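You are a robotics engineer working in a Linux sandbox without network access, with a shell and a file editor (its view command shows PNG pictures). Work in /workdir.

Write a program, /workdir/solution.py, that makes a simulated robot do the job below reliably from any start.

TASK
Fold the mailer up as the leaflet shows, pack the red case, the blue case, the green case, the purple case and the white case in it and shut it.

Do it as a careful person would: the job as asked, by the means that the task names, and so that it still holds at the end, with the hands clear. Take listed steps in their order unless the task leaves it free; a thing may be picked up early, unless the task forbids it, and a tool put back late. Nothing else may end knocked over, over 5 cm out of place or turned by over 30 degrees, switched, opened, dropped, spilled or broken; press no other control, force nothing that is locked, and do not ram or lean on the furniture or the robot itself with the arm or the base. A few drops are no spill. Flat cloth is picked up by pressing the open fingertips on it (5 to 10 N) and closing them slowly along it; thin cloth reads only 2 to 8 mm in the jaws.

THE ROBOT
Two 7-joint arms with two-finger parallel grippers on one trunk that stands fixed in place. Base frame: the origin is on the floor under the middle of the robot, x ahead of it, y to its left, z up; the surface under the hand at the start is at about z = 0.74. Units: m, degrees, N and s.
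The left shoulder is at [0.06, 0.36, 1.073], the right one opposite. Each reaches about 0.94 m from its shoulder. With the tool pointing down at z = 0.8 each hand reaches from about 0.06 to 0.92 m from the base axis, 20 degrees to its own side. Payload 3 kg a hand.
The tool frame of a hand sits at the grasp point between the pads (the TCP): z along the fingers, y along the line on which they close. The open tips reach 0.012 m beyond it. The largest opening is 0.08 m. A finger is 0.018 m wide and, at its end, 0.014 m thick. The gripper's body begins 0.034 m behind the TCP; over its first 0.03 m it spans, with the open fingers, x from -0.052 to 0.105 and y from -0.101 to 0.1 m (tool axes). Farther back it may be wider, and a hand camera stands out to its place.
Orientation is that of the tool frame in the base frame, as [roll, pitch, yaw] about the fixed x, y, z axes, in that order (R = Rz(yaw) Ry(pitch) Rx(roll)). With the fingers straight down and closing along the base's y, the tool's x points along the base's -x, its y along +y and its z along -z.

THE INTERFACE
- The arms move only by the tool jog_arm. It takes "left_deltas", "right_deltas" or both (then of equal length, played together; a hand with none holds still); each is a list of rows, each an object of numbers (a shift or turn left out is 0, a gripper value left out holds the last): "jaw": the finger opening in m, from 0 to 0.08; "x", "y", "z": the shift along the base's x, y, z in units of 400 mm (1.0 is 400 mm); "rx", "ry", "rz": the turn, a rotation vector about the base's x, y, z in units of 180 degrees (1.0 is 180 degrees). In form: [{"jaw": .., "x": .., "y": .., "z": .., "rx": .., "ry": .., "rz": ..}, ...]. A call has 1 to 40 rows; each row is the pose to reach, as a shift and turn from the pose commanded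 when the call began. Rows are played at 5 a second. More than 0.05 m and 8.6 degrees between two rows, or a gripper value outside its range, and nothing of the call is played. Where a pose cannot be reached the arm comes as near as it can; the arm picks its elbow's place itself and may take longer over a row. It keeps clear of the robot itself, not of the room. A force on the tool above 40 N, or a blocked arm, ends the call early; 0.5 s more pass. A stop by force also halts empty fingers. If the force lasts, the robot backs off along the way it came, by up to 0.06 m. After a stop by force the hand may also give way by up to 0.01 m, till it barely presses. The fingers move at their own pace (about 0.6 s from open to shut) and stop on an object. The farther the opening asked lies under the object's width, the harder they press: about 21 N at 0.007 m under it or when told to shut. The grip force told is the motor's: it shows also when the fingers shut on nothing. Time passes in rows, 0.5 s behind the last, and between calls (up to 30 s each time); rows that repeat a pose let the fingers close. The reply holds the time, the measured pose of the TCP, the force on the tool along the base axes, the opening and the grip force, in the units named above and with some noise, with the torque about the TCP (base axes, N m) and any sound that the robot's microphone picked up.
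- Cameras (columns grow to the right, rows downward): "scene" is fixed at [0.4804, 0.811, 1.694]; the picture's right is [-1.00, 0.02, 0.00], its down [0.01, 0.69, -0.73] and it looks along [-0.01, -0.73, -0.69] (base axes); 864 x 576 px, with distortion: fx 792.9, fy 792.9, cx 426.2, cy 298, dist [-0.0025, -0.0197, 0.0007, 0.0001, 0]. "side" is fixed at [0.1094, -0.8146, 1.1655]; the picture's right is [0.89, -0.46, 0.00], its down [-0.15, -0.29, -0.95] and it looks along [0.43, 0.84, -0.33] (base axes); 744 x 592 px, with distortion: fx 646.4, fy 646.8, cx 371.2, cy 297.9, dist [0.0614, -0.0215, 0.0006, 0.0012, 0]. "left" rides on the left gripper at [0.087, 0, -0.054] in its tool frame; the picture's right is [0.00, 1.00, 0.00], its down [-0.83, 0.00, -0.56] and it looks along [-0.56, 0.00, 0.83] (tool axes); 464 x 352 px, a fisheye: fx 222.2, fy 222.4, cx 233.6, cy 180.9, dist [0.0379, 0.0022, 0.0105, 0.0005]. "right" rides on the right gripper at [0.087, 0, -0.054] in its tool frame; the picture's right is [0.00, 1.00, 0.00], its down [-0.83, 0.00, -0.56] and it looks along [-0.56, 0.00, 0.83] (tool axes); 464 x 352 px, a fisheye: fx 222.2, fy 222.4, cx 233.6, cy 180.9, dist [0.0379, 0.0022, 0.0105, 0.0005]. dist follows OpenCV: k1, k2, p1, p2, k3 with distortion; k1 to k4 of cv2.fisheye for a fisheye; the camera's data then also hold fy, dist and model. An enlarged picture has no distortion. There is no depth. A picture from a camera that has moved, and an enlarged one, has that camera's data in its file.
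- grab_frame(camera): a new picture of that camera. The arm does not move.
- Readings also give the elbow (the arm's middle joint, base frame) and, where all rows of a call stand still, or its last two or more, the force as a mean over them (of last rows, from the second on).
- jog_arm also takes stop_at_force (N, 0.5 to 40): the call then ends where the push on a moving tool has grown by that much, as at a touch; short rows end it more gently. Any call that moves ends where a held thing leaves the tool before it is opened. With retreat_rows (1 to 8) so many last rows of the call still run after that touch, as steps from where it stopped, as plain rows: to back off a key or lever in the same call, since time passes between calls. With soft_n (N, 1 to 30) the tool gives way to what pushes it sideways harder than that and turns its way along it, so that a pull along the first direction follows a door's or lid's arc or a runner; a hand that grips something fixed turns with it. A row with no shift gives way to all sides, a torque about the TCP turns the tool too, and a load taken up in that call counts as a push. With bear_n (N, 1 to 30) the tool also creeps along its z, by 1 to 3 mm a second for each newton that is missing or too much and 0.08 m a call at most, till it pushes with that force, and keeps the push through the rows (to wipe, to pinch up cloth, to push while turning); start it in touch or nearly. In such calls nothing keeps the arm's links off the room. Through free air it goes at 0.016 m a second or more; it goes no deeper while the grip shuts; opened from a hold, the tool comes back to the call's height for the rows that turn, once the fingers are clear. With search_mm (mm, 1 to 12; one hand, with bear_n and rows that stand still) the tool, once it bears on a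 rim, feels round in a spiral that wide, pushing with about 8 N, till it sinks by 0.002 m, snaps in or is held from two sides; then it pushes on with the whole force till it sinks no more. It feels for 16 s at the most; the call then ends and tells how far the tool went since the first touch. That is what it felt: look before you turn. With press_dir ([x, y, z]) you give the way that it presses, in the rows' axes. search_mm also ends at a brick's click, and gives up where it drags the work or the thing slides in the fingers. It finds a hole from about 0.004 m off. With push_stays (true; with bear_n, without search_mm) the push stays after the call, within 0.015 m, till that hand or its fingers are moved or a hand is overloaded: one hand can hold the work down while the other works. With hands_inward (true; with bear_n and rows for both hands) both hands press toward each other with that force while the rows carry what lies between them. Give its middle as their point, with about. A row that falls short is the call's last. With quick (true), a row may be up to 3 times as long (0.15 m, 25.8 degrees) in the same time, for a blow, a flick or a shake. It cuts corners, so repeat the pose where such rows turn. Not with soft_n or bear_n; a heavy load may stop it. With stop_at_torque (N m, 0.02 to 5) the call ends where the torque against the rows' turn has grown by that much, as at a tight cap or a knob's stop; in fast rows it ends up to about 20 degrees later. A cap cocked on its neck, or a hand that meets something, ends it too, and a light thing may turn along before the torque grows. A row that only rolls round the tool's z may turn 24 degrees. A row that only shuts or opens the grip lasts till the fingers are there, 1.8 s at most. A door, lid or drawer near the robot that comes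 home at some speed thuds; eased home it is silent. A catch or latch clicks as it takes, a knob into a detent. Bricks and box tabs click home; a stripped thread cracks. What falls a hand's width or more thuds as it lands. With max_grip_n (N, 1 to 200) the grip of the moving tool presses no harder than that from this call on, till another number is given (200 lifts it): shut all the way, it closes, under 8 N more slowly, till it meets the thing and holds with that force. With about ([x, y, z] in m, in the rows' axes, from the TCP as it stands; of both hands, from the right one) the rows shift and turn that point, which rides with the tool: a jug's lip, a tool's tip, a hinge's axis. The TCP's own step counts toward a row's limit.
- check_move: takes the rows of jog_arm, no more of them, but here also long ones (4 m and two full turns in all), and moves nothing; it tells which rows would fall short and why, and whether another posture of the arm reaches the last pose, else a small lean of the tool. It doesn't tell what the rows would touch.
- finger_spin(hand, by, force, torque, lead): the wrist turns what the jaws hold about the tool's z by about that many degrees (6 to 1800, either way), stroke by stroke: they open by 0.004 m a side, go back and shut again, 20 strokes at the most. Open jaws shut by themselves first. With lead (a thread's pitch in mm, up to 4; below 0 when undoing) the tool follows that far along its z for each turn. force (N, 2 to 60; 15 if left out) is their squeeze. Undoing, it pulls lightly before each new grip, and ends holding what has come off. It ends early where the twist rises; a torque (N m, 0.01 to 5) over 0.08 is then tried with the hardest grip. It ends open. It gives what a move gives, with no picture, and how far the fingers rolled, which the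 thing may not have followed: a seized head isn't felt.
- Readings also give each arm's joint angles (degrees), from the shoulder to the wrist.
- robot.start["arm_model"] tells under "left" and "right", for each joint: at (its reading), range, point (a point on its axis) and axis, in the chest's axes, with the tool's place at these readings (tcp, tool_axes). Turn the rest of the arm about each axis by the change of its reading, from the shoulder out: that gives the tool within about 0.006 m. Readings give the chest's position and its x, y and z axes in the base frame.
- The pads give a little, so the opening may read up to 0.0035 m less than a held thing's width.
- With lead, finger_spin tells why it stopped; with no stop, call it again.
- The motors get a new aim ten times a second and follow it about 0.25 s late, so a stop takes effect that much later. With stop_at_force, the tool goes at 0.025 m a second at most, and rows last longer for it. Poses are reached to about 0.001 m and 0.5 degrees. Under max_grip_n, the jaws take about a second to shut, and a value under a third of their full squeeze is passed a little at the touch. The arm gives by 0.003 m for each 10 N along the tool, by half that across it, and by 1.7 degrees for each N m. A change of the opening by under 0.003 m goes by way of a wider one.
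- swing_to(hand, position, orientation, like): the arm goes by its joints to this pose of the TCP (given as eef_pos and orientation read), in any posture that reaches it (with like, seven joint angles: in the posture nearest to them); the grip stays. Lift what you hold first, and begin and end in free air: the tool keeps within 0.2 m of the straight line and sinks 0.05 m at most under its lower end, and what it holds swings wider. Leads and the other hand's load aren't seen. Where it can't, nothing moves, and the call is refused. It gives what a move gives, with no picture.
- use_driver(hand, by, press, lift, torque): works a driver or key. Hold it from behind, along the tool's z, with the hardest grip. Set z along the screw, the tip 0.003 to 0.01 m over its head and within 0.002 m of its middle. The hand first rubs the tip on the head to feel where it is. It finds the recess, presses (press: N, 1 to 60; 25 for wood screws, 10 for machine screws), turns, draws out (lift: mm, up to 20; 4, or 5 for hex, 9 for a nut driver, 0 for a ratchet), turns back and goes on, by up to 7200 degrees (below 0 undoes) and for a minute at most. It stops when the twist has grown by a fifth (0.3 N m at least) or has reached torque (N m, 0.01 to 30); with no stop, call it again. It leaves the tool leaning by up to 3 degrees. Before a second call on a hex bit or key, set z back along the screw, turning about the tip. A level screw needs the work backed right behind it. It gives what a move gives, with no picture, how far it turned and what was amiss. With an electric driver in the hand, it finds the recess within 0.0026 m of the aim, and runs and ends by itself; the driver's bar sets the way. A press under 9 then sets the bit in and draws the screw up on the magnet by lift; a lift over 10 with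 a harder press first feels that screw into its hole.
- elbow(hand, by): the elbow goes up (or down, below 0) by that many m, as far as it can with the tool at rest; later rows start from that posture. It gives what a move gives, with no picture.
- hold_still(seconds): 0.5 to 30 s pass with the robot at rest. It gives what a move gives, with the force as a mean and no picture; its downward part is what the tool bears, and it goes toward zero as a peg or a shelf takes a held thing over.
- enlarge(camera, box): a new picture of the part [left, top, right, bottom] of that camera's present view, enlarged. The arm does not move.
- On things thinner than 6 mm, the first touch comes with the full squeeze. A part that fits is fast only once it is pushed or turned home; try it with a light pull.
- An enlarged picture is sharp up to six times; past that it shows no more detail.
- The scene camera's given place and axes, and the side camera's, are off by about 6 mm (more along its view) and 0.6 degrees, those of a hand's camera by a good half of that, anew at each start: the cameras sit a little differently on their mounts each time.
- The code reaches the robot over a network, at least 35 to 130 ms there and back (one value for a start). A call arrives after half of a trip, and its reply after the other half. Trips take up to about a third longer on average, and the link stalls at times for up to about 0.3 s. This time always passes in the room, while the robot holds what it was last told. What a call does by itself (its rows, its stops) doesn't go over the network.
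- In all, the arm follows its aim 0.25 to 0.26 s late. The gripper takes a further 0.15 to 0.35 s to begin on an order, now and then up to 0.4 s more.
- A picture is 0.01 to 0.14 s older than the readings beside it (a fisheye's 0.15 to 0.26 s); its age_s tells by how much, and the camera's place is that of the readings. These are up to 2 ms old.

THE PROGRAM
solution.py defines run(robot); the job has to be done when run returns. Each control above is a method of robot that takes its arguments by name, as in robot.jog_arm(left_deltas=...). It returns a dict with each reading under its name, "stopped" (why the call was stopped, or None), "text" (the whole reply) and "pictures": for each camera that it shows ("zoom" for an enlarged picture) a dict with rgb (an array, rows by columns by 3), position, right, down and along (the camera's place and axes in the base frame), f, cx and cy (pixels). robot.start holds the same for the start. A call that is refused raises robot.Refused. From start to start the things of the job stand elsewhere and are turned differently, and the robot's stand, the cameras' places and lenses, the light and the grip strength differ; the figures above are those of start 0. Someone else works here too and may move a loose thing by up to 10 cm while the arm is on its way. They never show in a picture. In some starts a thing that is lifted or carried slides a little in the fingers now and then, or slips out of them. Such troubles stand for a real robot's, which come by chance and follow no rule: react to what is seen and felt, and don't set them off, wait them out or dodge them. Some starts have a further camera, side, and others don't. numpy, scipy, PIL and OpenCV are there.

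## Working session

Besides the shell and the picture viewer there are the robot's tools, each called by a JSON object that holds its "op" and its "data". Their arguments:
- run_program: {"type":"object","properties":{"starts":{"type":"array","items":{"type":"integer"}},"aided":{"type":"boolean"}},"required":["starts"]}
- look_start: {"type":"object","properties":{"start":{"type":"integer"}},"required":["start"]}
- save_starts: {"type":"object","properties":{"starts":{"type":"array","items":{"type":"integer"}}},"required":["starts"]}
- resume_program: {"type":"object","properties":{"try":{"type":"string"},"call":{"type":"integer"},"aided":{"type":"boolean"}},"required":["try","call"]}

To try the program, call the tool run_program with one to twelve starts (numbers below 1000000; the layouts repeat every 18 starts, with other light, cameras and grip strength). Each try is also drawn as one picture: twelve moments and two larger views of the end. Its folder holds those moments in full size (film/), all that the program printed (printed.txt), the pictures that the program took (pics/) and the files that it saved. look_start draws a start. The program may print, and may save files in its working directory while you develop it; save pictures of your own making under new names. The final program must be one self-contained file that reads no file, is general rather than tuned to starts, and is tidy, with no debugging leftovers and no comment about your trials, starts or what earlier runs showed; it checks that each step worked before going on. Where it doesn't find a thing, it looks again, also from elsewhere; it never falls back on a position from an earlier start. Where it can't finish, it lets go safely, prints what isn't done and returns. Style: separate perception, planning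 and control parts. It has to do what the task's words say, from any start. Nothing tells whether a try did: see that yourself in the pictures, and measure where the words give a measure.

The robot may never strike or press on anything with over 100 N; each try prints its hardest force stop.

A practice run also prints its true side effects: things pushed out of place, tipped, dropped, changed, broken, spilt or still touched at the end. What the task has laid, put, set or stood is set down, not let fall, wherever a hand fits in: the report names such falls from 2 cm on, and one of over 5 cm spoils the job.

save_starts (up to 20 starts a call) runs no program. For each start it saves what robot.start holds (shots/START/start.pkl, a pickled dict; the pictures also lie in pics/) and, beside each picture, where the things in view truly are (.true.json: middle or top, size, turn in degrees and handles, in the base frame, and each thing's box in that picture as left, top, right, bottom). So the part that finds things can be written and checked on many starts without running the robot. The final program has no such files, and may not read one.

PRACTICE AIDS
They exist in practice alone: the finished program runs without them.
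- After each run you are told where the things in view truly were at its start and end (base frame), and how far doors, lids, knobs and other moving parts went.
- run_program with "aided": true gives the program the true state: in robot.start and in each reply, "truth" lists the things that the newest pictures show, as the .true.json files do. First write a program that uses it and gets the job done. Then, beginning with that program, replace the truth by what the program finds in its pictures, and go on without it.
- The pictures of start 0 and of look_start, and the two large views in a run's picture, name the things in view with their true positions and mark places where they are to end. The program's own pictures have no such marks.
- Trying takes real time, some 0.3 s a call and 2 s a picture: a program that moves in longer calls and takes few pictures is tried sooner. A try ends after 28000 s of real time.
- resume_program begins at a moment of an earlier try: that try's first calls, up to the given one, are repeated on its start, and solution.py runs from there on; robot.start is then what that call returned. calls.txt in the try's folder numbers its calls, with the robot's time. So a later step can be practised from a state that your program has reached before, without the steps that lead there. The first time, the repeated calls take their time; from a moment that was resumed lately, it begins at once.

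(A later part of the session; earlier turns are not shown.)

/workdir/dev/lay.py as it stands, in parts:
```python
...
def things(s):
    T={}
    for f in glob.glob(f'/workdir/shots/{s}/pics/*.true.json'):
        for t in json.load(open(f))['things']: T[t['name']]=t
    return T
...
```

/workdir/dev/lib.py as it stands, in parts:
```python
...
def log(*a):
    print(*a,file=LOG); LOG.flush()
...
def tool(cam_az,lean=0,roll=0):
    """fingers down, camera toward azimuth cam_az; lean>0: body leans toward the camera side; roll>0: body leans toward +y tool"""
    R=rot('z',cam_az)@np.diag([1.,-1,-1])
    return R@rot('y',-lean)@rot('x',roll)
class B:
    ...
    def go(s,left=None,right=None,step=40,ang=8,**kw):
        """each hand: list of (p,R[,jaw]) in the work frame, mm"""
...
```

```bash
cd /workdir/runs && for d in 015 024 025 027 031 035; do echo "## $d"; cut -c1-150 ${d}_start4/log.txt | sed 's/ |M\[[^]]*\] [-0-9.]* t/ t/; s/  */ /g' | head -34; head -c 0 /dev/null; done
```

```text
## 015
pin t=12 |l [-44.6 -0.4 15.6] F[-5.9 -7.8 29.3] j0.0 t0 | 
 push t=17 |r [142.5 0.6 12.9] F[13.9 0. -0.3] j0.1 t0 | 
 pre 6.234682433355999
 rise t=23 |r [127.1 0.8 39.2] F[-0.4 0.4 0.3] j0.1 t0 | rs=9
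dx [-0.7 0. 0. ]
 free t=24 |r [148.3 0.3 34.2] F[ 0.6 0. -0.4] j0.1 t0 | rs=9
 over t=30 |r [86. 0. 35.5] F[4.1 0.1 2.9] j0.1 t0 | rbe=-1 rfe=-1 rs=135
 side t=49 |r [134.7 -0.9 90.6] F[ 0.2 -0.4 0.7] j0.1 t0 | rbe=-1 rfe=-1 rs=81
pin t=61 |r [44.2 -0.2 15.6] F[ 1. -8.2 25.5] j0.1 t0 | rbe=-1 rfe=-1 rs=81
 push t=65 |l [-142.3 0.5 12.7] F[-11.2 0.2 1.7] j0.0 t0 | rbe=-1 rfe=-1 rs=81
 pre 4.017781040721019
 rise t=71 |l [-126.6 -0.4 40.1] F[-0.6 0.7 0.4] j0.0 t0 | ls=5 rbe=-1 rfe=-1 rs=81
dx [-0.9 0. 0. ]
 free t=72 |l [-147.7 -0.5 35. ] F[ 1.1 -0.8 -0.2] j0.0 t0 | ls=5 rbe=-1 rfe=-1 rs=81
 over t=78 |l [-84.8 0.3 35.5] F[-2.8 -0.2 1.9] j0.0 t0 | ls=134 rbe=-1 rfe=-1 rs=81
 side t=97 |l [-133. -1.4 89.4] F[-0.1 0.3 0.4] j0.0 t0 | ls=80 rbe=-1 rfe=-1 rs=81
pin t=103 |r [71.5 0.5 14.9] F[ 2.2 -2.8 14.8] j0.1 t0 | ls=80 rbe=-1 rfe=-1 rs=81
 earover t=110 |l [-65.5 -40.4 31. ] F[ 6.2 -0.9 6.8] j0.0 t0 | lfe=106 ls=86 rbe=-1 rfe=-1 rs=81
 ear t=117 |l [-75.6 -82.8 76.3] F[ 0.8 -0.1 -0.4] j0.0 t0 | lfe=62 ls=80 rbe=-1 rfe=-1 rs=81
 ! ['stopped in row 19 (right hand): the force on the tool passed its limit at 40 N (the readings are from after the stop); the commanded pose is no
 earover t=122 |l [-82.1 85.6 28.8] F[-0.4 -0.3 -0.4] j0.0 t0 | lbe=37 ls=87 rbe=-1 rfe=-1 rs=80
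 ear t=130 |l [-79.8 81.1 77.6] F[0.7 0.1 0. ] j0.0 t0 | lbe=30 rbe=-1 rfe=-1 rs=80
pin t=138 |l [-75.9 -0.5 15.1] F[-3.4 -3.3 16.3] j0.0 t0 | lbe=30 lfe=61 ls=80 rbe=-1 rfe=-1 rs=80
 earover t=145 |r [ 76.6 -36. 27.1] F[-1. -2.6 3.2] j0.1 t0 | lbe=30 lfe=61 ls=80 rfe=102 rs=73
 ear t=152 |r [ 76.4 -79.9 75.6] F[-0.5 -0.6 0.2] j0.1 t0 | lbe=30 lfe=61 ls=80 rfe=59 rs=81
 ! ['stopped in row 23 (left hand): the force on the tool passed its limit at 40 N (the readings are from after the stop); the commanded pose is now
 earover t=158 |r [69.7 67.8 25.5] F[ 0.3 -0.2 0.6] j0.1 t0 | lfe=61 ls=80 rbe=-1 rs=82
 ear t=166 |r [78.4 82.4 75.2] F[ 0.5 -0.1 0. ] j0.1 t0 | lbe=30 lfe=61 ls=80 rbe=-1 rs=81
## 024
start t=177 |l [-58. -0.5 98.6] F[-0.9 0.8 -1.3] j20.0 |r [82.9 78.9 91.1] F[-0.3 -0. -0.5] j0.1 t0 | lbe=89 lfe=94 ls=76 rbe=
pin t=186 |l [-48. 85.8 14.9] F[-6.7 -5.8 25.7] j79.8 t0 | lbe=89 ls=76 rbe=86
low t=190 |r [ -0.9 -150.6 12.4] F[ 0.6 -1.3 1.3] j35.9 t0 | lbe=89 ls=76 rfe=85
 push u=6.9 t=195 |r [ -1. -142.7 12.5] F[ 1.6 -7.9 1.3] j35.7 t0 | lbe=89 ls=76 rfe=85
 lifted t=198 |r [ 0.9 -141.5 17.8] F[ 2. -6.3 2.2] j35.5 t0 | fw=5 iw=2 lbe=89 ls=76 rfe=85 wt=3
 swapped t=201 |r [ 3. -140.9 17.7] F[ 0.6 -4.5 0.9] j36.3 t0 | fw=5 iw=2 lbe=89 ls=76 rfe=85 wt=3
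 both t=202 |r [ 0.5 -139.6 12.4] F[ 2.1 -9.7 3.1] j36.2 t0 | fw=5 iw=2 lbe=89 ls=76 rfe=85 wt=3
 curl (13, 14) t=204 |r [ 0.4 -132.5 34. ] F[ 0.7 -9.3 0.6] j36.2 t0 | fw=14 iw=10 lbe=89 ls=76 rfe=85 wt=12
 curl (16, 35) t=206 |r [ 0.5 -120.8 48.7] F[ 2.4 -8. 3.1] j36.2 t0 | fw=19 iw=14 lbe=89 lfe=94 ls=76 wt=25
 curl (18, 55) t=207 |r [ 0.3 -105.5 55.1] F[ 1. -4.4 0.8] j36.2 t0 | fw=19 iw=13 lbe=89 lfe=94 ls=76 wt=49
 curl (20, 75) t=209 |r [ -1. -94.8 54.5] F[-0. -5.5 2.3] j36.2 t0 | fw=34 iw=8 lbe=89 lfe=94 rfe=85 wt=52
 curl (22, 95) t=210 |r [ -0.7 -84.3 49.1] F[ 0. -5.7 2.4] j36.2 t0 | fw=34 iw=8 lbe=89 lfe=94 rfe=85 wt=86
 curl (40, 92) t=212 |r [ -0.9 -73.6 51.4] F[ 0.2 -4.4 2.4] j36.2 t0 | fw=48 iw=8 lbe=89 lfe=94 rfe=85 wt=89
 curl (58, 86) t=214 |r [ -0.5 -60.8 54.4] F[-1. -2.2 3.1] j36.2 t0 | fw=66 iw=6 lbe=89 lfe=94 rfe=88 wt=83
dwelt t=224 |r [ -0.3 -60.5 54.5] F[-0.9 -2.5 2.2] j36.2 t0 | fw=67 iw=6 lbe=89 lfe=94 rfe=88 wt=82
rel t=228 |r [ 0.4 -147. 110.5] F[ 0. -0.2 0.1] j36.2 t0 | fw=37 iw=2 lbe=89 ls=76 rbe=86 wt=47
## 025
start t=228 |l [-49.5 84.6 14.9] F[-3.4 0.8 27.3] j80.1 |r [ -4. -151.4 110.3] F[0.3 0. 0.2] j35.9 t0 | fw=29 iw=2 lbe=89 ls
slab t=231 |r [ 62.8 -132.3 54.9] F[-0.2 0.3 -0.2] j28.1 t0 | fw=29 iw=2 lbe=89 ls=76 rfe=86 wt=54
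push t=233 |r [ 62.1 -85.7 67.1] F[-0.9 -1. -0.7] j27.8 t0 | fw=53 iw=3 lbe=89 ls=76 rfe=86 wt=75
push t=235 |r [ 62.7 -66.9 58.7] F[ 0.7 -1.9 3. ] j27.8 t0 | fw=68 iw=5 lbe=89 rfe=92 rs=77 wt=85
push t=237 |r [ 62.7 -56.2 53.5] F[ 0.5 -1.8 4.7] j27.8 t0 | fw=81 iw=6 lbe=89 rfe=112 rs=81 wt=84
push t=239 |r [ 62.7 -49.3 50.6] F[-0.2 -2.2 5.5] j27.8 t0 | fw=90 iw=6 lbe=89 rfe=126 rs=86 wt=83
down t=240 |r [ 62.7 -47.2 50.1] F[ 0.2 -5. 10.7] j27.5 t0 | fw=92 iw=6 lbe=89 rfe=130 rs=88 wt=83
down t=241 |r [ 62.7 -46.6 50.2] F[ 2.5 -7.2 21.2] j27.4 t0 | fw=92 iw=6 lbe=89 rfe=130 rs=88 wt=84
down t=243 |r [ 62.6 -45.6 50.5] F[ 3.8 -12.4 33.8] j26.6 t0 | fw=93 iw=6 lbe=89 rfe=131 rs=89 wt=84
 ! ['stopped in row 2 (right hand): the force on the tool passed its limit at 44 N (the readings are from after the stop); the commanded pose is now
down t=244 |r [ 63.1 -43.3 51.9] F[0.2 0.7 3.8] j29.6 t0 | fw=92 iw=6 lbe=89 rfe=111 rs=87 wt=83
## 027
start t=239 |l [-49.4 84.7 14.9] F[-3. 1.2 27.3] j80.1 |r [ 62.6 -49.6 50.6] F[-0.1 -2.4 5.5] j27.7 t0 | fw=90 iw=6 lbe=89 rf
[ 62.6 -61.3 36.2]
lift t=240 |r [ 62.8 -46.6 49.3] F[-0.2 -3.2 3.2] j32.1 t0 | fw=91 iw=4 lbe=89 rfe=112 rs=85 wt=79
press t=242 |r [ 62.9 -43.5 50.1] F[ 2.8 -4.9 12.3] j31.5 t0 | fw=92 iw=11 lbe=89 rfe=114 rs=86 wt=78
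lift t=243 |r [ 62.7 -46.1 49.6] F[ 1.2 -0.6 3. ] j32.2 t0 | fw=91 iw=5 lbe=89 rfe=103 rs=86 wt=78
press t=245 |r [ 62.4 -43.3 48. ] F[ 0.8 -2.8 9.9] j31.5 t0 | fw=92 iw=12 lbe=89 rfe=104 rs=88 wt=82
down t=246 |r [ 62.4 -42.8 46.8] F[ 1.5 -6.3 12.8] j31.5 t0 | fw=91 iw=14 lbe=89 rfe=103 rs=89 wt=84
down t=248 |r [ 62.1 -42.3 44.4] F[ 3.4 -7.3 19.5] j31.5 t0 | fw=91 iw=20 lbe=89 rfe=103 rs=90 wt=84
down t=249 |r [ 62.1 -41.5 44.3] F[ 3.5 -11. 28.9] j31.6 t0 | fw=91 iw=24 lbe=89 rfe=102 rs=90 wt=83
down t=250 |r [ 61.8 -40.9 38.6] F[ 1.7 -8.7 24.9] j32.9 t0 | fw=91 iw=44 lbe=89 rfe=102 rs=90 wt=76
down t=252 |r [ 62.1 -41.2 25.7] F[-0.2 -1.5 6. ] j32.5 t0 | fw=91 iw=40 lbe=89 rfe=94 rs=90 wt=97
## 031
start t=252 |l [-50.3 84. 15.2] F[-2.2 0.8 2.4] j79.8 |r [ 62.1 -41.6 44.5] F[ 0.6 -5.9 12.8] j32.0 t0 | fw=91 iw=21 lbe=89 l
lift t=256 |r [ 62. -44.5 50.1] F[ 2.2 -0.3 2.8] j32.1 t0 | fw=81 iw=15 lbe=89 lfe=93 ls=85 rbe=86 rfe=88 rs=85 wt=82
down z28 J32 t=258 |r [ 61.7 -40.1 41.9] F[0. 1.3 5.8] j31.8 t0 | fw=86 iw=25 lbe=89 lfe=94 ls=92 rbe=86 rfe=90 rs=90 wt=94
1.0
down z21 J31 t=260 |r [ 61.5 -40.7 35.7] F[-0.4 0.2 8.1] j32.0 t0 | fw=87 iw=38 lbe=89 lfe=92 ls=92 rbe=86 rfe=89 rs=89 wt
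0.6
down z14 J30 t=262 |r [ 62.1 -42. 27.1] F[-0.2 0.9 6.3] j30.5 t0 | fw=88 iw=41 lbe=89 lfe=90 ls=90 rbe=86 rfe=89 rs=90 wt
2.6
down z8 J30 t=263 |r [ 61.9 -42.6 20.7] F[ 0.1 -0.5 5.7] j30.8 t0 | fw=89 iw=47 lbe=89 ls=90 rbe=86 rfe=89 rs=90 wt=98
2.3
down z5 J30 t=265 |r [ 62. -43.4 17. ] F[ 0.4 -0.8 3.8] j30.8 t0 | fw=89 iw=48 lbe=89 lfe=90 ls=90 rbe=86 rfe=89 rs=90 wt=98
3.2
shut z5 J26 t=266 |r [ 62.3 -45. 15.4] F[0.1 0.2 1.4] j27.3 t0 | fw=89 iw=54 lbe=89 lfe=90 ls=90 rbe=86 rfe=89 rs=90 wt=98
5.6
shut z5 J22 t=268 |r [ 62. -47.2 15.5] F[-0.3 0.3 1.6] j24.5 t0 | fw=88 iw=59 lbe=89 lfe=89 ls=90 rbe=86 rfe=89 rs=90 wt=
10.8
shut z5 J18 t=269 |r [ 61.3 -49.1 16.1] F[ 0.1 -1.9 0.8] j20.0 t0 | fw=88 iw=80 lbe=89 lfe=89 ls=88 rbe=86 rfe=89 rs=88 wt=
12.1
shut z5 J14 t=271 |r [ 61.6 -50.5 16. ] F[ 0.2 -1.1 1.1] j15.6 t0 | fw=89 iw=96 lbe=89 lfe=89 ls=87 rbe=86 rfe=89 rs=87 wt=
6.2
shut z5 J0 t=272 |r [ 61.9 -51.9 15.6] F[-0.2 0. -0.3] j9.4 t0 | fw=90 iw=109 lbe=89 lfe=90 ls=88 rbe=86 rfe=90 rs=88 wt=7
18.9
shut z5 J0 t=274 |r [ 61.9 -51.8 15.6] F[-0.3 -0.2 -0.3] j9.4 t0 | fw=90 iw=109 lbe=89 lfe=90 ls=88 rbe=86 rfe=90 rs=88 wt=7
18.2
shut z5 J0 t=275 |r [ 62.5 -53.8 16.1] F[-0. 0.6 -0.2] j9.4 t5 | fw=90 iw=109 lbe=89 lfe=90 ls=88 rbe=86 rfe=90 rs=88 wt=71
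18.1
open t=277 |r [ 62.5 -53.9 16.1] F[0.6 0.2 0.4] j19.8 t0 | fw=89 iw=103 lbe=89 lfe=89 ls=88 rbe=86 rfe=89 rs=88 wt=75
## 035
start t=274 |l [-118.1 38.6 133.5] F[-0.8 0.6 -0.9] j79.6 |r [ 62.5 -53.7 15.7] F[ 0.4 0.2 -0.3] j9.2 t0 | fw=90 iw=110 lbe=8
up t=276 |r [ 62.4 -53. 19.8] F[ 0. -0.4 0.3] j15.9 t0 | fw=89 iw=98 lbe=89 ls=87 rbe=85 rfe=89 rs=88 wt=72
sq t=278 |r [ 62.3 -53.1 19.7] F[-0.8 -0.6 1.1] j9.4 t0 | fw=90 iw=109 lbe=89 ls=88 rbe=85 rfe=90 rs=88 wt=71
15.5
press t=280 |r [ 62. -52.3 19.2] F[ 0.9 -3. 12.5] j9.4 t0 | fw=90 iw=108 lbe=89 ls=88 rbe=85 rfe=90 rs=88 wt=73
press t=281 |r [ 62. -52.3 18.7] F[ 2.6 -4. 14.3] j9.2 t0 | fw=90 iw=104 lbe=89 ls=88 rbe=85 rfe=90 rs=88 wt=77
 ! ['heard: click, click']
press t=282 |r [ 61.8 -52.4 18.3] F[ 2.2 -3.4 17.6] j9.2 t0 | fw=90 iw=100 lbe=89 ls=88 rbe=85 rfe=90 rs=88 wt=80
press t=283 |r [ 61.8 -52.1 16.6] F[ 0.1 -5.2 19.1] j9.3 t0 | fw=90 iw=100 lbe=89 ls=88 rbe=85 rfe=90 rs=88 wt=80
press t=285 |r [ 61.6 -52.2 15.1] F[ 2.7 -6.5 21. ] j9.2 t0 | fw=90 iw=100 lbe=89 ls=88 rbe=85 rfe=90 rs=88 wt=80
press t=286 |r [ 61.6 -51.9 15. ] F[ 2. -9.4 27.6] j9.2 t0 | fw=90 iw=100 lbe=89 ls=88 rbe=85 rfe=90 rs=88 wt=80
up t=290 |r [ 61.6 -52.5 90. ] F[-0.6 0.2 -0.2] j24.1 t0 | fw=89 iw=99 lbe=89 ls=88 rbe=85 rfe=89 rs=88 wt=80
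press t=294 |r [ -0.1 -41.4 51.4] F[ 1.5 -0.2 10. ] j0.0 t0 | fw=89 iw=99 lbe=89 ls=88 rbe=85 rfe=90 rs=88 wt=80
press t=295 |r [ -0.1 -40.6 50.6] F[ 2.7 -2.5 17.6] j0.0 t0 | fw=90 iw=97 lbe=89 ls=88 rbe=85 rfe=91 rs=88 wt=82
press t=296 |r [ -0.2 -40.4 50.3] F[ 2.7 -2.8 21.4] j0.0 t0 | fw=91 iw=96 lbe=89 ls=88 rbe=85 rfe=91 rs=88 wt=83
up t=298 |r [ 0.8 -42.2 90.2] F[0.4 0.8 0.7] j0.0 t0 | fw=89 iw=95 lbe=89 ls=88 rbe=85 rfe=89 rs=88 wt=83
wait t=304 |r [ 0.4 -42.2 90.1] F[ 0.1 -0.1 -0.5] j0.0 t0 | fw=89 iw=95 lbe=89 ls=88 rbe=85 rfe=89 rs=88 wt=83
```

```bash
cd /workdir/runs && for d in 036 039 041 042 045 050 051 052; do echo "## $d"; cut -c1-190 ${d}_start4/log.txt | sed -E 's/ \|M\[[^]]*\] [-0-9.]* t/ t/; s/  */ /g; s/ (lbe|lfe|rbe|rfe|ls|rs|fw|iw|wt)=[-0-9]*//g; s/ t=[0-9]*//; s/M\[[^]]*\]//' | cut -c1-120 | head -22; done
```

```text
## 036
start |l [-114.9 37.9 133.5] F[-0.8 0.6 -0.9] j79.6 |r [ 2. -44.6 89.6] F[ 0.4 0.2 -0.3] j0.0 t0 |
pin |l [-65.5 156.9 15. ] F[-6.4 -8.5 28.9] j0.0 t0 |
 push |r [132.2 156.9 12.8] F[14.7 -1.3 1.6] j0.0 t0 |
 pre 9.156014278815718
 rise |r [118.7 156.3 31.9] F[-0.3 1.1 -0.1] j0.0 t0 | rlw=10
du 1.2
 free |r [137.2 154.9 28. ] F[-0.9 0.1 0.1] j0.0 t0 | rlw=10
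 90 |r [104.2 154.7 34. ] F[3.8 0.7 0.5] j0.0 t0 | rlw=91
 105 |r [ 99.8 154.8 33.7] F[3.2 0.8 0. ] j0.0 t0 | rlw=104
 120 |r [ 93.9 155.2 32.1] F[4.1 0.6 2.1] j0.0 t0 | rlw=121
 135 |r [ 88.5 154.7 29. ] F[3.2 0.4 2.3] j0.0 t0 | rlw=137
 150 |r [ 85.1 155. 25.5] F[ 2.6 -0.7 1.8] j0.0 t0 | rlw=151
 165 |r [ 82.6 155.3 20.6] F[ 3.4 -0.5 2.9] j0.0 t0 | rlw=165
 180 |r [ 81.9 155.1 17.9] F[ 2.8 -3.1 8. ] j0.0 t0 | rlw=172
 folded |r [122.4 155.3 98.2] F[ 0.4 0.6 -0.5] j0.0 t0 | rlw=103
pin |r [ 59.7 156.3 14.7] F[ 0.3 -10.2 29.7] j0.0 t0 | rlw=103
 push |l [-128.8 156.3 12.3] F[-13.4 -1.6 4.8] j0.0 t0 | rlw=103
 pre 6.097024786328774
 rise |l [-120. 156.4 33.3] F[-9.6 -0.1 3.3] j0.0 t0 | llw=48 rlw=103
du -2.2
 free |l [-132.7 155.8 27.7] F[0.7 1. 0.1] j0.0 t0 | llw=20 rlw=103
 90 |l [-99.9 155.4 33.2] F[-3.5 -1.2 0.2] j0.0 t0 | llw=93 rlw=103
## 039
start |l [-124. 149.5 97.7] F[-0.7 0.8 -1.1] j0.0 |r [ 60.4 149.8 92.3] F[-0.2 -0.1 -1. ] j0.1 t0 | llw=92 rlw=103
dragged |r [ -1.2 -69.7 15. ] F[-0.4 2.4 6.3] j49.2 t0 | 
handle g36.6  |l [-55.4 -51.5 29.6] F[ 1. 0.1 -0.1] j9.1 t0 | rlw=103
tilted |l [-55.4 -53.9 29.6] F[-0.1 1.5 0.3] j9.5 t4 | rlw=103
 over |r [ 40.5 195.8 19.5] F[ 0.8 -0.9 1.8] j74.5 t4 | bw=-2 l=-1 rlw=103
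 bite du -11.4 g3.1  |r [ 42. 195.7 20.3] F[2.3 6.9 1. ] j57.6 t3 | bw=-1 l=-1 rlw=103
 down g5.0  |r [ 43. 189.6 18.2] F[ 3.6 13.5 3.1] j58.2 t1 | bw=-3 l=5 lf=12 rlw=103
 press g4.4  |r [ 43.4 189.5 14.7] F[ 4.6 7.8 12. ] j57.8 t1 | bw=-3 l=2 lf=18 rlw=103
 30 g13.2  |r [ 43.4 188.3 16.9] F[ 7.4 8.6 13. ] j56.7 t1 | bw=-3 l=2 lf=27 rlw=103
 60 g4.4  |r [ 43. 182.6 23.9] F[ 4.9 8.4 14. ] j47.5 t1 | bw=-4 l=3 lf=58 rlw=103
 90 g0.0  |r [ 42.2 173.4 25.7] F[ 4. 10.6 10.4] j35.1 t1 | bw=-4 l=3 lf=94 rlw=103
 111 g0.1  |r [ 41.7 167.7 25.1] F[ 1.9 9.3 12.8] j24.7 t1 | bw=-4 l=3 lf=117 rlw=103
 back |r [ 40.9 182.2 22.6] F[ 2.9 -0.7 14.7] j55.3 t1 | bw=-5 l=4 lf=65 rlw=103
 done |r [ 41.1 181.7 102.6] F[-0.2 0.2 -0.3] j55.6 t3 | bw=-2 lf=65 rlw=103
## 041
start |l [-55.1 -55.5 29.7] F[-0.9 0.6 -0.9] j9.3 |r [ 41.9 179.8 102.8] F[-0.1 -0.2 -0.3] j55.6 t4 | lf=66 rlw=103
at |r [ 60. 163. 23.] F[0.7 0.2 0.4] j80.0 t4 | bw=-2 lf=66 rlw=103
up |l [-54.5 -53.9 29.4] F[ 0. -1.8 2.5] j9.3 |r [ 61.1 53. 137.7] F[-0.8 1.3 0.8] j80.0 t0 | l=12 lf=66 rlw=103
rel |r [ 61.3 164.8 143.4] F[-0.1 0.4 -0.8] j80.0 t0 | lf=66 rlw=103
rest |l [-55.3 -56.2 118.3] F[-0.2 -0.3 -0.4] j30.4 |r [ 61.7 165.2 143.7] F[ 0.3 -0.4 -0.2] j80.0 t0 | lf=66 rlw=103
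touch [-85. -66.3 49.5] |l [-84. -66.2 49.5] F[-0.3 1.5 0.5] j0.0 t0 | lf=66 rlw=103
pin |l [-83.5 -66.3 48.9] F[-3.3 -1.1 20.9] j0.0 t0 | lf=66 rlw=103
 ! ['stopped in row 6 (right hand): the force on the tool passed its limit at 40 N (the readings are from after the stop
vert |l [-83.5 -66.5 49.2] F[ 0.5 -1.2 0.2] j0.0 |r [ 63.9 157.1 19.4] F[ 0.7 -0.9 1.8] j79.7 t0 | l=-3 lf=64 rlw=103
 ! ['stopped in row 20 (right hand): the force on the tool passed its limit at 42 N (the readings are from after the sto
slid |r [70.4 79.9 97.1] F[0.3 0. 0.2] j79.9 t1 | l=5 lf=34 rlw=103
 ! ['stopped in row 2 (left hand): the force on the tool passed its limit at 40 N (the readings are from after the stop)
al 70 |r [ 68.9 68.8 103.7] F[-1.1 -0.6 1.7] j79.9 t9 | l=4 lf=43 rlw=103
al 55 |r [ 65. -18.6 100.2] F[ 0.1 -1.3 0.1] j79.9 t9 | bw=28 llw=92 l=4 lf=43 rlw=103
al 42 |r [ 65. -28.9 91.7] F[-0.7 0.4 1. ] j79.9 t7 | bw=29 llw=92 l=4 lf=46 rlw=103
al 33 |r [ 65.2 -34.8 83.4] F[ 0.5 -0.3 -1. ] j79.9 t4 | bw=29 llw=92 l=4 lf=48 rlw=103
al 26 |r [ 66.3 -37.5 77.8] F[ 0.3 -0.2 0.5] j79.9 t3 | bw=29 llw=92 l=4 lf=50 rlw=103
## 042
start |l [-83.8 -66.4 48.8] F[-3.7 -0.5 19.7] j0.0 |r [ 61.4 164.8 143.9] F[ 0.4 0.2 -0.3] j79.9 t0 | lf=66 rlw=103
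vert |l [-83.2 -67.8 48.6] F[-3. -3.3 20.2] j0.0 |r [ 64.6 13.2 142.9] F[-0.7 1.3 -0.3] j79.9 t3 | llw=92 l=9 lf=55 rlw=
slid |r [ 63.5 17.1 112.8] F[0.5 0.9 3. ] j79.9 t0 | l=7 lf=80 rlw=103
al 70 |r [ 63.6 -3.4 109.9] F[0.2 2. 2.6] j79.9 t1 | l=15 lf=66 rlw=103
al 55 |r [ 63.8 -19.4 102.8] F[-1.1 2.3 2.1] j79.9 t1 | llw=92 l=32 lf=66 rlw=103
al 42 |r [ 64.7 -27.2 97.1] F[4.1 6.6 6.6] j79.9 t0 | llw=92 l=38 lf=62 rlw=103
al 33 |r [ 65. -29.6 94.8] F[ 2.9 10.9 17.7] j79.9 t0 | llw=92 l=40 lf=56 rlw=103
al 26 |r [ 64.4 -38.2 79.9] F[-0.3 0.2 2.5] j79.9 t0 | l=59 lf=52 rlw=103
## 045
start |l [-83.8 -67.3 48.7] F[-2.4 1.6 18.9] j0.0 |r [ 61.6 18.5 111.9] F[0.1 0.5 1.6] j79.9 t0 | l=8 lf=81 rlw=103
seated |l [-83.7 -67.4 48.7] F[-1.5 0.2 20.8] j0.0 |r [ 62. -1.9 102. ] F[-0.3 0.1 8.4] j79.9 t0 | llw=92 l=23 lf=66 rlw
left off |l [-191.5 -20.1 122.4] F[ 0.4 -0. -0.3] j0.0 |r [ 61.9 -2. 101.3] F[0. 0. 7.2] j79.9 t0 | llw=92 l=23 lf=66 rl
40 |r [ 62.5 -19.2 74.8] F[0.5 0.2 4.6] j79.9 t0 | l=46 lf=66 rlw=103
19 |r [ 62.2 -24.7 75.8] F[0.4 3. 8.3] j79.9 t0 | l=55 lf=54 rlw=103
f 62 g3.9  |r [ 62.4 -19.5 73.6] F[ 0.7 0.1 12.1] j70.1 t0 | l=51 lf=79 rlw=103
f 78 g3.0  |r [ 62.6 -18.1 72.2] F[ 1. -0.9 11.3] j64.4 t0 | l=51 lf=91 rlw=103
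 ! ['stopped in row 3 (right hand): the held thing left the tool; the commanded pose is now the measured one']
f 90 g1.5  |r [ 62.7 -16.1 73.1] F[-0.6 -0. 3.1] j59.5 t0 | bw=90 l=50 lf=89 rlw=103
f 103 g22.7  |r [ 62. -14.4 71.4] F[ 4.2 0. 14.9] j58.7 t0 | bw=86 l=55 lf=89 rlw=103
al 17 g22.2  |r [ 61.9 -14.3 69.2] F[ 3.3 -0.9 14.5] j58.7 t0 | bw=84 l=59 lf=89 rlw=103
al 15 g22.8  |r [ 61.5 -15.3 67.1] F[ 1.1 0.4 15.1] j58.7 t0 | bw=84 l=61 lf=89 rlw=103
al 13 g22.0  |r [ 61.3 -16.5 65.3] F[ 1.8 -0.5 16. ] j58.6 t0 | l=62 lf=90 rlw=103
## 050
start |l [-192.2 -18.9 122.3] F[-0.8 0.5 -1. ] j0.0 |r [ 61.3 -0.7 101.2] F[-0.1 -0.8 7.6] j79.9 t0 | llw=92 l=23 lf=66 
over |l [-77.3 2.6 140.8] F[0.8 0.7 1.9] j0.0 |r [61.3 -1.5 97.9] F[-0.1 0.7 -0.8] j79.9 t0 | llw=92 l=31 lf=66 rlw=103
20 |l [-77.5 -40.2 88. ] F[-0.1 0. 1. ] j0.0 |r [ 62.7 -30.5 72.9] F[ 1.4 -0.4 -0.4] j79.9 t0 | llw=92 l=70 lf=66 rlw=10
D |r [ 62.7 -30.2 69.2] F[-0. -0.8 3. ] j79.8 t0 | llw=92 l=73 lf=66 rlw=103
left off |l [-191.4 -19.5 128.8] F[0.2 0.3 0.8] j0.0 |r [ 62.8 -30.2 69. ] F[0.9 0.1 2.3] j79.9 t0 | l=73 lf=66 rlw=103
f 62 g0.1  |r [ 62. -23.1 66.7] F[-0. -0.4 1.9] j64.9 t0 | l=74 lf=68 rlw=103
f 78 g0.5  |r [ 62.6 -22.2 63.9] F[ 0.5 -0. 0.7] j60.4 t0 | l=76 lf=68 rlw=103
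f 90 g0.5  |r [ 61.6 -21.6 63.8] F[-0.1 -0.2 2.5] j55.8 t0 | l=76 lf=68 rlw=103
f 103 g0.5  |r [ 62. -19.3 62.8] F[ 0. -1. 2.] j50.5 t0 | l=78 lf=65 rlw=103
al 17 g0.8  |r [ 62.9 -20.9 60.6] F[ 0.5 -1.1 3.4] j50.5 t0 | l=79 lf=60 rlw=103
al 15 g1.1  |r [ 62.7 -21.7 59.6] F[ 1.6 -2.7 8.8] j50.8 t0 | l=80 lf=57 rlw=103
al 13 g0.4  |r [ 62.3 -21.6 57.8] F[-0. -4. 9.6] j50.6 t0 | l=81 lf=56 rlw=103
## 051
start |l [-191.7 -21.8 128.8] F[-0.7 0.6 -0.9] j0.0 |r [ 62.5 -27.8 68.9] F[ 0.5 -0.2 1.7] j79.9 t0 | bw=91 l=73 lf=66 r
ready |r [ 61.1 -30.6 69.2] F[ 0.3 -0.4 1.4] j79.9 t0 | bw=90 l=64 lf=66 rlw=103
f 62 g3.2  |r [ 61.8 -24.7 72.4] F[-0.2 1.2 3.9] j72.1 t0 | l=62 lf=76 rlw=103
f 74 g3.9  |r [ 61.6 -23.7 69.8] F[ 0.5 -0.6 3. ] j66.6 t0 | l=62 lf=89 rlw=103
f 86 g3.9  |r [ 61.5 -22.5 67.8] F[ 0.6 -0. 4.3] j61.5 t0 | l=62 lf=100 rlw=103
f 96 g2.7  |r [ 62.2 -21.5 66.4] F[-0.4 0.5 3.1] j57.5 t0 | l=64 lf=108 rlw=103
 ! ['stopped in row 3 (right hand): the held thing left the tool; the commanded pose is now the measured one']
f 106 g2.7  |r [ 62.3 -19.5 66.1] F[-0.6 0.2 0.8] j50.3 t0 | l=64 lf=121 rlw=103
al 24 g4.0  |r [ 61.5 -16.7 70.4] F[-0.3 0.1 5.9] j51.0 t0 | l=63 lf=120 rlw=103
al 22 g4.0  |r [ 61.8 -17.5 69.6] F[0.1 0.4 4.6] j51.0 t0 | l=66 lf=120 rlw=103
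al 19 g4.9  |r [ 61.4 -17.8 68.2] F[ 0.2 -0.7 6.5] j51.0 t0 | l=68 lf=119 rlw=103
al 16 g6.1  |r [ 61.5 -18.7 67.3] F[ 0.6 -0.4 8.8] j51.8 t0 | l=69 lf=118 rlw=103
al 13 g8.4  |r [ 61.4 -19.4 65.3] F[ 0.4 1. 10.5] j52.1 t0 | l=72 lf=117 rlw=103
## 052
start |l [-190.5 -19. 128.8] F[-0.8 0.6 -0.9] j0.0 |r [ 62.1 -12.2 65.1] F[ 0.5 -0.2 10.2] j52.3 t0 | bw=87 llw=92 l=72 
al 15 g6.8  |r [ 62.5 -17.1 58.1] F[0.3 0.1 7.2] j58.0 t0 | bw=89 llw=92 l=82 lf=99 rlw=103
al 13 g7.3  |r [ 62.4 -18. 56.4] F[-1.8 -1.3 8.5] j58.3 t0 | bw=90 llw=92 l=83 lf=98 rlw=103
al 11 g7.0  |r [ 62. -18.1 55.3] F[ 1.5 -1.7 9. ] j58.0 t0 | bw=89 llw=92 l=85 lf=96 rlw=103
open |r [ 62.6 -21. 53.8] F[-0.5 1.3 3.1] j64.2 t0 | bw=89 l=89 lf=90 rlw=103
al 7 |r [ 62.2 -20.1 55.4] F[ 1. -1. 8.7] j64.0 t0 | bw=89 l=92 lf=88 rlw=103
al 4 |r [ 62.3 -20.1 54. ] F[ 1.3 -0.8 9. ] j64.0 t0 | bw=89 l=94 lf=86 rlw=103
al 1 |r [ 62.2 -20.2 53.5] F[ 1.3 -1. 13.6] j63.5 t0 | bw=89 l=94 lf=86 rlw=103
al -1 |r [ 62.2 -19.9 53.1] F[ 1.7 -1.6 17.1] j63.6 t0 | bw=89 l=94 lf=85 rlw=103
al -3 |r [ 62. -18.8 52.4] F[ 2.6 -4.2 20.3] j63.4 t0 | bw=89 l=95 lf=85 rlw=103
up |r [ 62.7 -23.7 126.4] F[0. 0. 0.2] j64.0 t0 | llw=92 l=93 lf=86 rlw=103
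up |r [ 62.7 -23.7 126.4] F[0. 0. 0.2] j64.0 t0 | llw=92 l=93 lf=86 rlw=103
later |r [ 62.6 -23.6 126.4] F[ 0.4 0.7 -0.2] j64.0 t0 | llw=92 l=93 lf=86 rlw=103
```

```bash
cd /workdir && tail -n 30 runs/018_start4/solution.py | awk '/def run/{p=1} p' | cut -c1-220; echo; cat dev/e11.py dev/e12.py | cut -c1-220;  for d in 016 017; do cut -c1-170 runs/${d}_start4/log.txt | sed -E 's/ \|M\[[^]]*\] [-0-9.]* t/ t/; s/  */ /g' | head -14; done; head -c 1500 runs/052_start4/calls.txt; tail -n 3 runs/052_start4/calls.txt | cut -c1-300; grep -h "stopped in\|out of reach" runs/*/log.txt | cut -c1-200 | sed -E 's/[0-9]+/N/g' | sort | uniq -c | sort -rn | head
```

```text
def run(robot):
    b=B(robot); b.frame(); b.st('start')
    R=tool(-90); x=b.cur('right')[0][0]
    def P(yf,zt): return ((x,yf-9.2,zt+12.2),R)
    for yf,zt in ((-120,38),(-105,48),(-85,54),(-68,56)):
        b.go(right=[P(yf,zt)],step=3); b.st('raise',['right'])
    b.snap('up','side',(0,-40,40),350)
    b.go(right=[P(-120,56),P(-140,110)],step=15); b.st('rel',['right'])
    b.snap('rel','side',(0,-40,40),350)
    R=slab(1); x=68; J=50
    def Q(yi,zt,j=J): return ((x,yi-j/2,zt+12.2),R,j)
    b.go(right=[Q(-150,110),Q(-150,45)]); b.st('slab',['right'])
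    for yi,zt in ((-110,48),(-85,56),(-70,60),(-55,60),(-42,56),(-32,48),(-28,42)):
        b.go(right=[Q(yi,zt)],step=3); b.st('push',['right'])
        if yi in(-70,-42,-28): b.snap('push%d'%yi,'side',(30,-40,40),250)

def run(robot):
    b=B(robot); b.frame(); b.st('start')
    b.hold('right',28,press_dir=[0,0,-1])
    h='left'; R=slab(-1); m=np.array([-1,1,1]); r=30
    def pt(t): return (earpt(t,r,35)+(3,0,0))*m
    p=pt(0)+(-12,0,0)
    b.go(left=[(p+(0,0,50),R,0),(p,R)]); last=0
    for t in (30,60,90,110,130,150,165):
        b.go(left=[(pt(a),R) for a in np.arange(last,t,7.5)]+[(pt(t),R)]*4); last=t; b.st('t%d'%t,['left'])
        if t in(90,130,165): b.snap('t%d'%t,'side',(-70,-53,30),140)
    b.still(5)
    b.go(left=[(pt(t),R) for t in np.arange(165,70,-15)]+[(pt(70)+(0,0,50),R)]); b.st(' ear',[h])
    b.snap('done','side',(-70,-53,30),140)
def run(robot):
    b=B(robot); b.frame(); b.st('start')
    ear(b,-1,1)
    fl(b,'right'); b.go(right=((130,0,110),slab(1))); b.frame();  pin2(b,'left',(-55,0),slab(-1),20,20)
    ear(b,1,-1); ear(b,1,1); b.snap('ears','side',(0,0,20),350)
    fl(b,'left'); b.frame()
    b.go(right=[((100,-100,130),slab(1)),((0,-150,130),tool(-90))],left=((-50,85,110),slab(-1),80))
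    lower(b,'right',(-50,-153,0),tool(-90)); b.st('low')
    pin2(b,'left',(-50,85),slab(-1),80,28)
    b.snap('pin','side',(0,-40,20),350)
    c=pry(b,'right',(0,1,0),82,top=20,n=11); b.snap('pry','side',(0,-40,20),350)
start t=101 |l [-133.1 -4.4 88.7] F[-0.8 0.6 -0.9] j0.0 |r [71.2 -1.2 15.1] F[ 1.9 -4.6 14.8] j0.0 t0 | ls=80 rbe=-1 rfe=-1 rs=81
t30 t=106 |l [-98.6 -95. 34.4] F[-0.6 -0.5 0. ] j0.0 t0 | lfe=16 ls=90 rbe=-1 rfe=-1 rs=81
t60 t=109 |l [-86.6 -84.3 34.7] F[-0.1 -0.7 0.7] j0.0 t0 | lfe=50 ls=87 rbe=-1 rfe=-1 rs=81
t90 t=111 |l [-72.6 -69.3 35.8] F[-0.8 -0.9 0.1] j0.0 t0 | lfe=85 ls=88 rbe=-1 rfe=-1 rs=81
t110 t=113 |l [-63.7 -58.9 35.1] F[ 0.5 -0.8 0.6] j0.0 t0 | lfe=105 ls=87 rbe=-1 rfe=-1 rs=81
t130 t=115 |l [-69.1 -50.8 35.3] F[ 0.6 -1.2 0.7] j0.0 t0 | lfe=125 ls=81 rbe=-1 rfe=-1 rs=81
t150 t=117 |l [-77.1 -43.1 35.1] F[ 0.1 0.1 -0.4] j0.0 t0 | lfe=146 ls=75 rbe=-1 rfe=-1 rs=81
t165 t=119 |l [-82.5 -37.8 34.9] F[-0.3 0.7 0.7] j0.0 t0 | lfe=159 ls=72 rbe=-1 rfe=-1 rs=81
 ear t=127 |l [-82.3 -79.6 86.1] F[-1.3 0. 0. ] j0.0 t0 | lfe=94 ls=72 rbe=-1 rfe=-1 rs=81
start t=127 |l [-81.7 -82.3 85.7] F[-0.7 0.7 -0.8] j0.0 |r [71.5 -1.3 14.9] F[ 1.2 -5.6 29.1] j0.1 t0 | lfe=94 ls=73 rbe=-1 rfe=-1 rs=81
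 earover t=134 |l [-78.3 43.6 34.4] F[0.3 0.5 1. ] j0.0 t0 | lbe=153 lfe=94 ls=77 rbe=-1 rfe=-1 rs=81
 ear t=141 |l [-83.4 79. 83.9] F[-0.4 0.3 -0.6] j0.0 t0 | lbe=89 ls=76 rbe=-1 rfe=-1 rs=81
pin t=149 |l [-56.1 0.5 15. ] F[-5.4 -3. 20.7] j19.8 t0 | lbe=89 lfe=94 ls=76 rbe=-1 rfe=-1 rs=81
 earover t=156 |r [ 77.3 -44. 35.9] F[-0.6 -0. -0.8] j0.1 t0 | lbe=89 lfe=94 ls=76 rfe=150 rs=80
 ear t=162 |r [ 84. -80.7 84.5] F[-0.7 0.5 0.1] j0.1 t0 | lbe=89 lfe=94 ls=76 rfe=87 rs=76
 earover t=169 |r [77.9 41.6 35.8] F[-1. 0.4 0.6] j0.1 t0 | lbe=89 lfe=94 ls=76 rbe=152 rfe=87 rs=79
 ear t=176 |r [84.2 77.6 86.3] F[-0. -0.1 -0.1] j0.1 t0 | lbe=89 lfe=94 ls=76 rbe=88 rs=77
low t=185 |l [-49.5 85.8 112.6] F[-0. 0.6 -0.2] j79.7 |r [ -49. -153.2 12.3] F[0.5 0.1 0.5] j0.1 t0 | lbe=89 lfe=94 ls=76
pin t=191 |l [-48.4 86.1 15.1] F[-6.7 -7.4 29.3] j80.0 t0 | lbe=89 lfe=94 ls=76
 push t=196 |r [ -48.8 -143.6 12.7] F[ 0.6 -10. 2.6] j0.1 t0 | lbe=89 lfe=94 ls=76
 pre 3.8342014998976595
 rise t=200 |r [ -48.8 -138.4 39.2] F[-0.5 -6.4 0.3] j0.1 t0 | fw=11 iw=7 lbe=89 lfe=94 ls=76 wt=8
1 3.3 s jog_arm
2 5.0 s jog_arm
3 6.8 s jog_arm
4 8.6 s jog_arm
5 10.3 s jog_arm
6 12.1 s jog_arm
7 14.5 s jog_arm
8 15.9 s jog_arm
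9 17.2 s jog_arm
10 23.0 s jog_arm
11 24.2 s jog_arm
12 30.2 s jog_arm
13 45.8 s hold_still
14 48.3 s jog_arm
15 49.5 s jog_arm
16 50.7 s jog_arm
17 52.3 s jog_arm
18 53.9 s jog_arm
19 55.7 s jog_arm
20 57.6 s jog_arm
21 59.4 s jog_arm
22 61.8 s jog_arm
23 63.3 s jog_arm
24 69.1 s jog_arm
25 70.3 s jog_arm
26 76.3 s jog_arm
27 91.8 s hold_still
28 95.1 s jog_arm
29 96.3 s jog_arm
30 97.9 s jog_arm
31 99.3 s jog_arm
32 101.1 s jog_arm
33 102.9 s jog_arm
34 104.3 s jog_arm
35 106.5 s jog_arm
36 108.7 s jog_arm
37 110.9 s jog_arm
38 110.9 s grab_frame
39 111.1 s enlarge
40 113.1 s jog_arm
41 115.1 s jog_arm
42 115.2 s enlarge
43 117.3 s jog_arm
44 119.1 s jog_arm
45 119.2 s enlarge
46 124.8 s hold_still
47 127.2 s jog_arm
48 127.3 s enlarge
49 134.1 s jog_arm
50 138.7 s hold_still
51 140.9 s jog_arm
52 142.1 s jog_arm
53 143.1 s jog_arm
54 145.6 s jog_arm
55 147.1 s jog_arm
56 148.8 s jog_arm
57 155.3 s jog_arm
58 159.9 s hold_still
59 162.2 s jog_arm
60 169.0 s jog_arm
61 173.6 s hold_still
62 175.8 s jog_arm
63 176.8 s jog_arm
64 180.8 s jog_arm
65 182.2 s jog_arm
66 184.3 s jog_arm
67 186.1 s jog_arm
68 187.6 s jog_arm
69 190.1 s jog_arm
70 192.1 s jog_arm
71 193.7 s jog_arm
72 195.1 s jog_arm
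73 198.1 s jog_arm
74 200.5 s jog_arm
75 202.3 s jog_arm
76 203.9 s jog_arm
77 205.5 s jog_arm
78 207.1 s jog_arm
79 208.7 s jog_arm
80 210.2 s jog_arm
81 265 519.3 s enlarge
266 529.9 s hold_still
267 530.0 s enlarge
      9    ! ['stopped in row N (right hand): the force on the tool passed its limit at N N (the readings are from after the stop); the commanded pose is now the measured one']
      8    ! ['stops so far: N, the hardest at N N', "stopped in row N (right hand): the force on the tool changed by as much as was asked; the commanded pose now lies on the row's line, as far along as the 
      6    ! ['right hand out of reach, approached as far as the arm can: row N (row N: the arm would meet the other arm; short by N.N m and N.N degrees)']
      4    ! ['stopped in row N (left hand): the force on the tool passed its limit at N N (the readings are from after the stop); the commanded pose is now the measured one']
      3    ! ["stopped in row N (right hand): the force on the tool changed by as much as was asked; the commanded pose now lies on the row's line, as far along as the tool got"]
      2    ! ['stopped in row N (right hand): the held thing left the tool; the commanded pose is now the measured one']
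      2    ! ['left hand out of reach, approached as far as the arm can: row N (row N: the arm would meet the other arm; short by N.N m and N.N degrees)']
      2    ! ["right hand out of reach, approached as far as the arm can: row N (row N: the arm can't take that pose from this posture; short by N.N m and N.N degrees)"]
      1    ! ['the right forearm leant on something, up to N N', 'stopped in row N (right hand): the arm was blocked; the commanded pose is now the measured one']
      1    ! ['the left forearm leant on something, up to N N', 'stopped in row N (left hand): the force on the tool passed its limit at N N (the readings are from after the stop); the commanded pose is now
```

```bash
cd /workdir/dev && cat lay.py | head -20; python3 - <<'E'
import numpy as np
from lay import things
for s in range(18):
    T=things(s); o=f'{s:2d} '
    for n in ('red','blue','green','purple','white'):
        if n+' case' not in T: o+=' ?'; continue
        c=np.array(T[n+' case']['centre'][:2])*1000
        d=min(np.hypot(c[0]-60,c[1]-k) for k in (360,-360)); o+=f' {n[0]}({c[0]:.0f},{c[1]:.0f}){"!%d"%d if d>760 else ""}'
    print(o)
E
```

```text
import json,glob,numpy as np,pickle
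def things(s):
    T={}
    for f in glob.glob(f'/workdir/shots/{s}/pics/*.true.json'):
        for t in json.load(open(f))['things']: T[t['name']]=t
    return T
if __name__=='__main__':
  for s in range(18):
    T=things(s); m=T.get('mailer') or T.get('mailer inside'); c=np.array((m.get('centre') or m['top'])[:2])*1000; a=np.radians(m['yaw'])
    M=np.array([[np.cos(a),-np.sin(a)],[np.sin(a),np.cos(a)]])
    o=f"{s:2d} c{c.round().astype(int)} yaw{m['yaw']:5.0f} "
    for n in ('wooden cloth tray','mailer leaflet','casting flask'):
        o+=f" {n.split()[-1]}{(np.array(T[n]['centre'][:2])*1000).round().astype(int) if n in T else '-'}"
    for n in ('red','blue','green','purple','white'):
        o+=f" {n[0]}{(M.T@(np.array(T[n+' case']['centre'][:2])*1000-c)).round().astype(int) if n+' case' in T else '-'}"
    print(o,[k for k in T if not k.startswith('mailer') and 'case' not in k and k not in('wooden cloth tray','casting flask')])
  print([T for T in [things(s).get('mailer leaflet') for s in range(18)] if T][:2])
  st=pickle.load(open('/workdir/shots/4/start.pkl','rb')); print(st.keys()); print(json.dumps(st['arm_model'],default=lambda x:np.array(x).tolist())[:3000])
 0  r(492,90) b(728,63) g(410,102) p(701,-251) w(586,-290)
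 1  r(412,189) b(744,205) g(631,214) p(650,-189) w(568,-203)
 2  r(431,257) b(532,301) g(660,266) p(492,-165) w(705,-128)
 3  r(535,220) b(721,57) g(665,140) p(594,-278) w(696,-177)
 4  r(559,287) b(748,236) g(633,238) p(435,-180) w(752,-123)
 5  r(735,208) b(522,197) g(445,223) p(451,-190) w(516,-168)
 6  r(639,265) b(748,213) g(840,170)!802 p(527,-153) w(720,-224)
 7  r(598,284) b(788,307) g(861,273)!805 p(737,-120) w(659,-120)
 8  r(526,244) b(679,157) g(730,242) p(584,-189) w(769,-176)
 9  r(638,187) b(459,209) g(747,147) p(477,-196) w(716,-213)
10  r(487,157) b(717,180) g(788,208) p(496,-229) w(822,-175)!784
11  r(466,261) b(572,262) g(798,266) p(413,-193) w(659,-174)
12  r(713,365) b(800,303) g(501,311) p(652,-107) w(755,-65)
13  r(594,107) b(770,106) g(700,118) p(859,-291)!801 w(731,-323)
14  r(618,110) b(728,83) g(456,107) p(665,-279) w(505,-340)
15  r(689,217) b(541,282) g(722,283) p(738,-174) w(658,-157)
16  r(630,307) b(557,307) g(817,286)!760 p(726,-135) w(830,-117)!807
17  r(465,237) b(662,213) g(826,91)!811 p(524,-152) w(697,-232)
```

```bash
cd /workdir && cat > dev/g2.py <<'E'
import re
def run(robot):
    b=B(robot); b.o=np.array([0,0,740.]); b.M=np.eye(3)
    b.go(left=((600,330,250),tool(180)),right=((600,-330,250),tool(180)))
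    for h,sy in (('left',360),('right',-360)):
      for brg in (0,-25*np.sign(sy)):
        for az,lean in ((180,0),(180,8),(180,15),(180-sy/4,0)):
          o=f'{h} brg{brg} az{az} lean{lean}:'
          for z in (14,75,170):
            p0,R0=b.cmd[h]; p=np.array([60+900*np.cos(np.radians(brg)),sy+900*np.sin(np.radians(brg)),740+z]); R=tool(az,lean)
            v=Rot.from_matrix(R@R0.T).as_rotvec()/np.pi; rows=[]
            D=np.arange(750,900,5)
            for d in D:
                q=(np.array([60+d*np.cos(np.radians(brg)),sy+d*np.sin(np.radians(brg)),740+z])-p0)/400
                rows.append(dict(x=q[0],y=q[1],z=q[2],rx=v[0],ry=v[1],rz=v[2]))
            t=robot.check_move(**{h+'_deltas':[{k:float(x) for k,x in r.items()} for r in rows]})['text']
            m=re.search(r'rows? (\d+)',t); o+=f' z{z}:{D[int(m.group(1))-1] if m else None}'
          log(o)
    log(t[:600])
    r=robot.hold_still(seconds=.5); log(r.keys()); log(r['text'])
    r=robot.jog_arm(left_deltas=[dict(z=0.01)]); log(r.keys(), r['pictures'].keys())
E
./mk dev/g2.py
```

```text
(no output)
```

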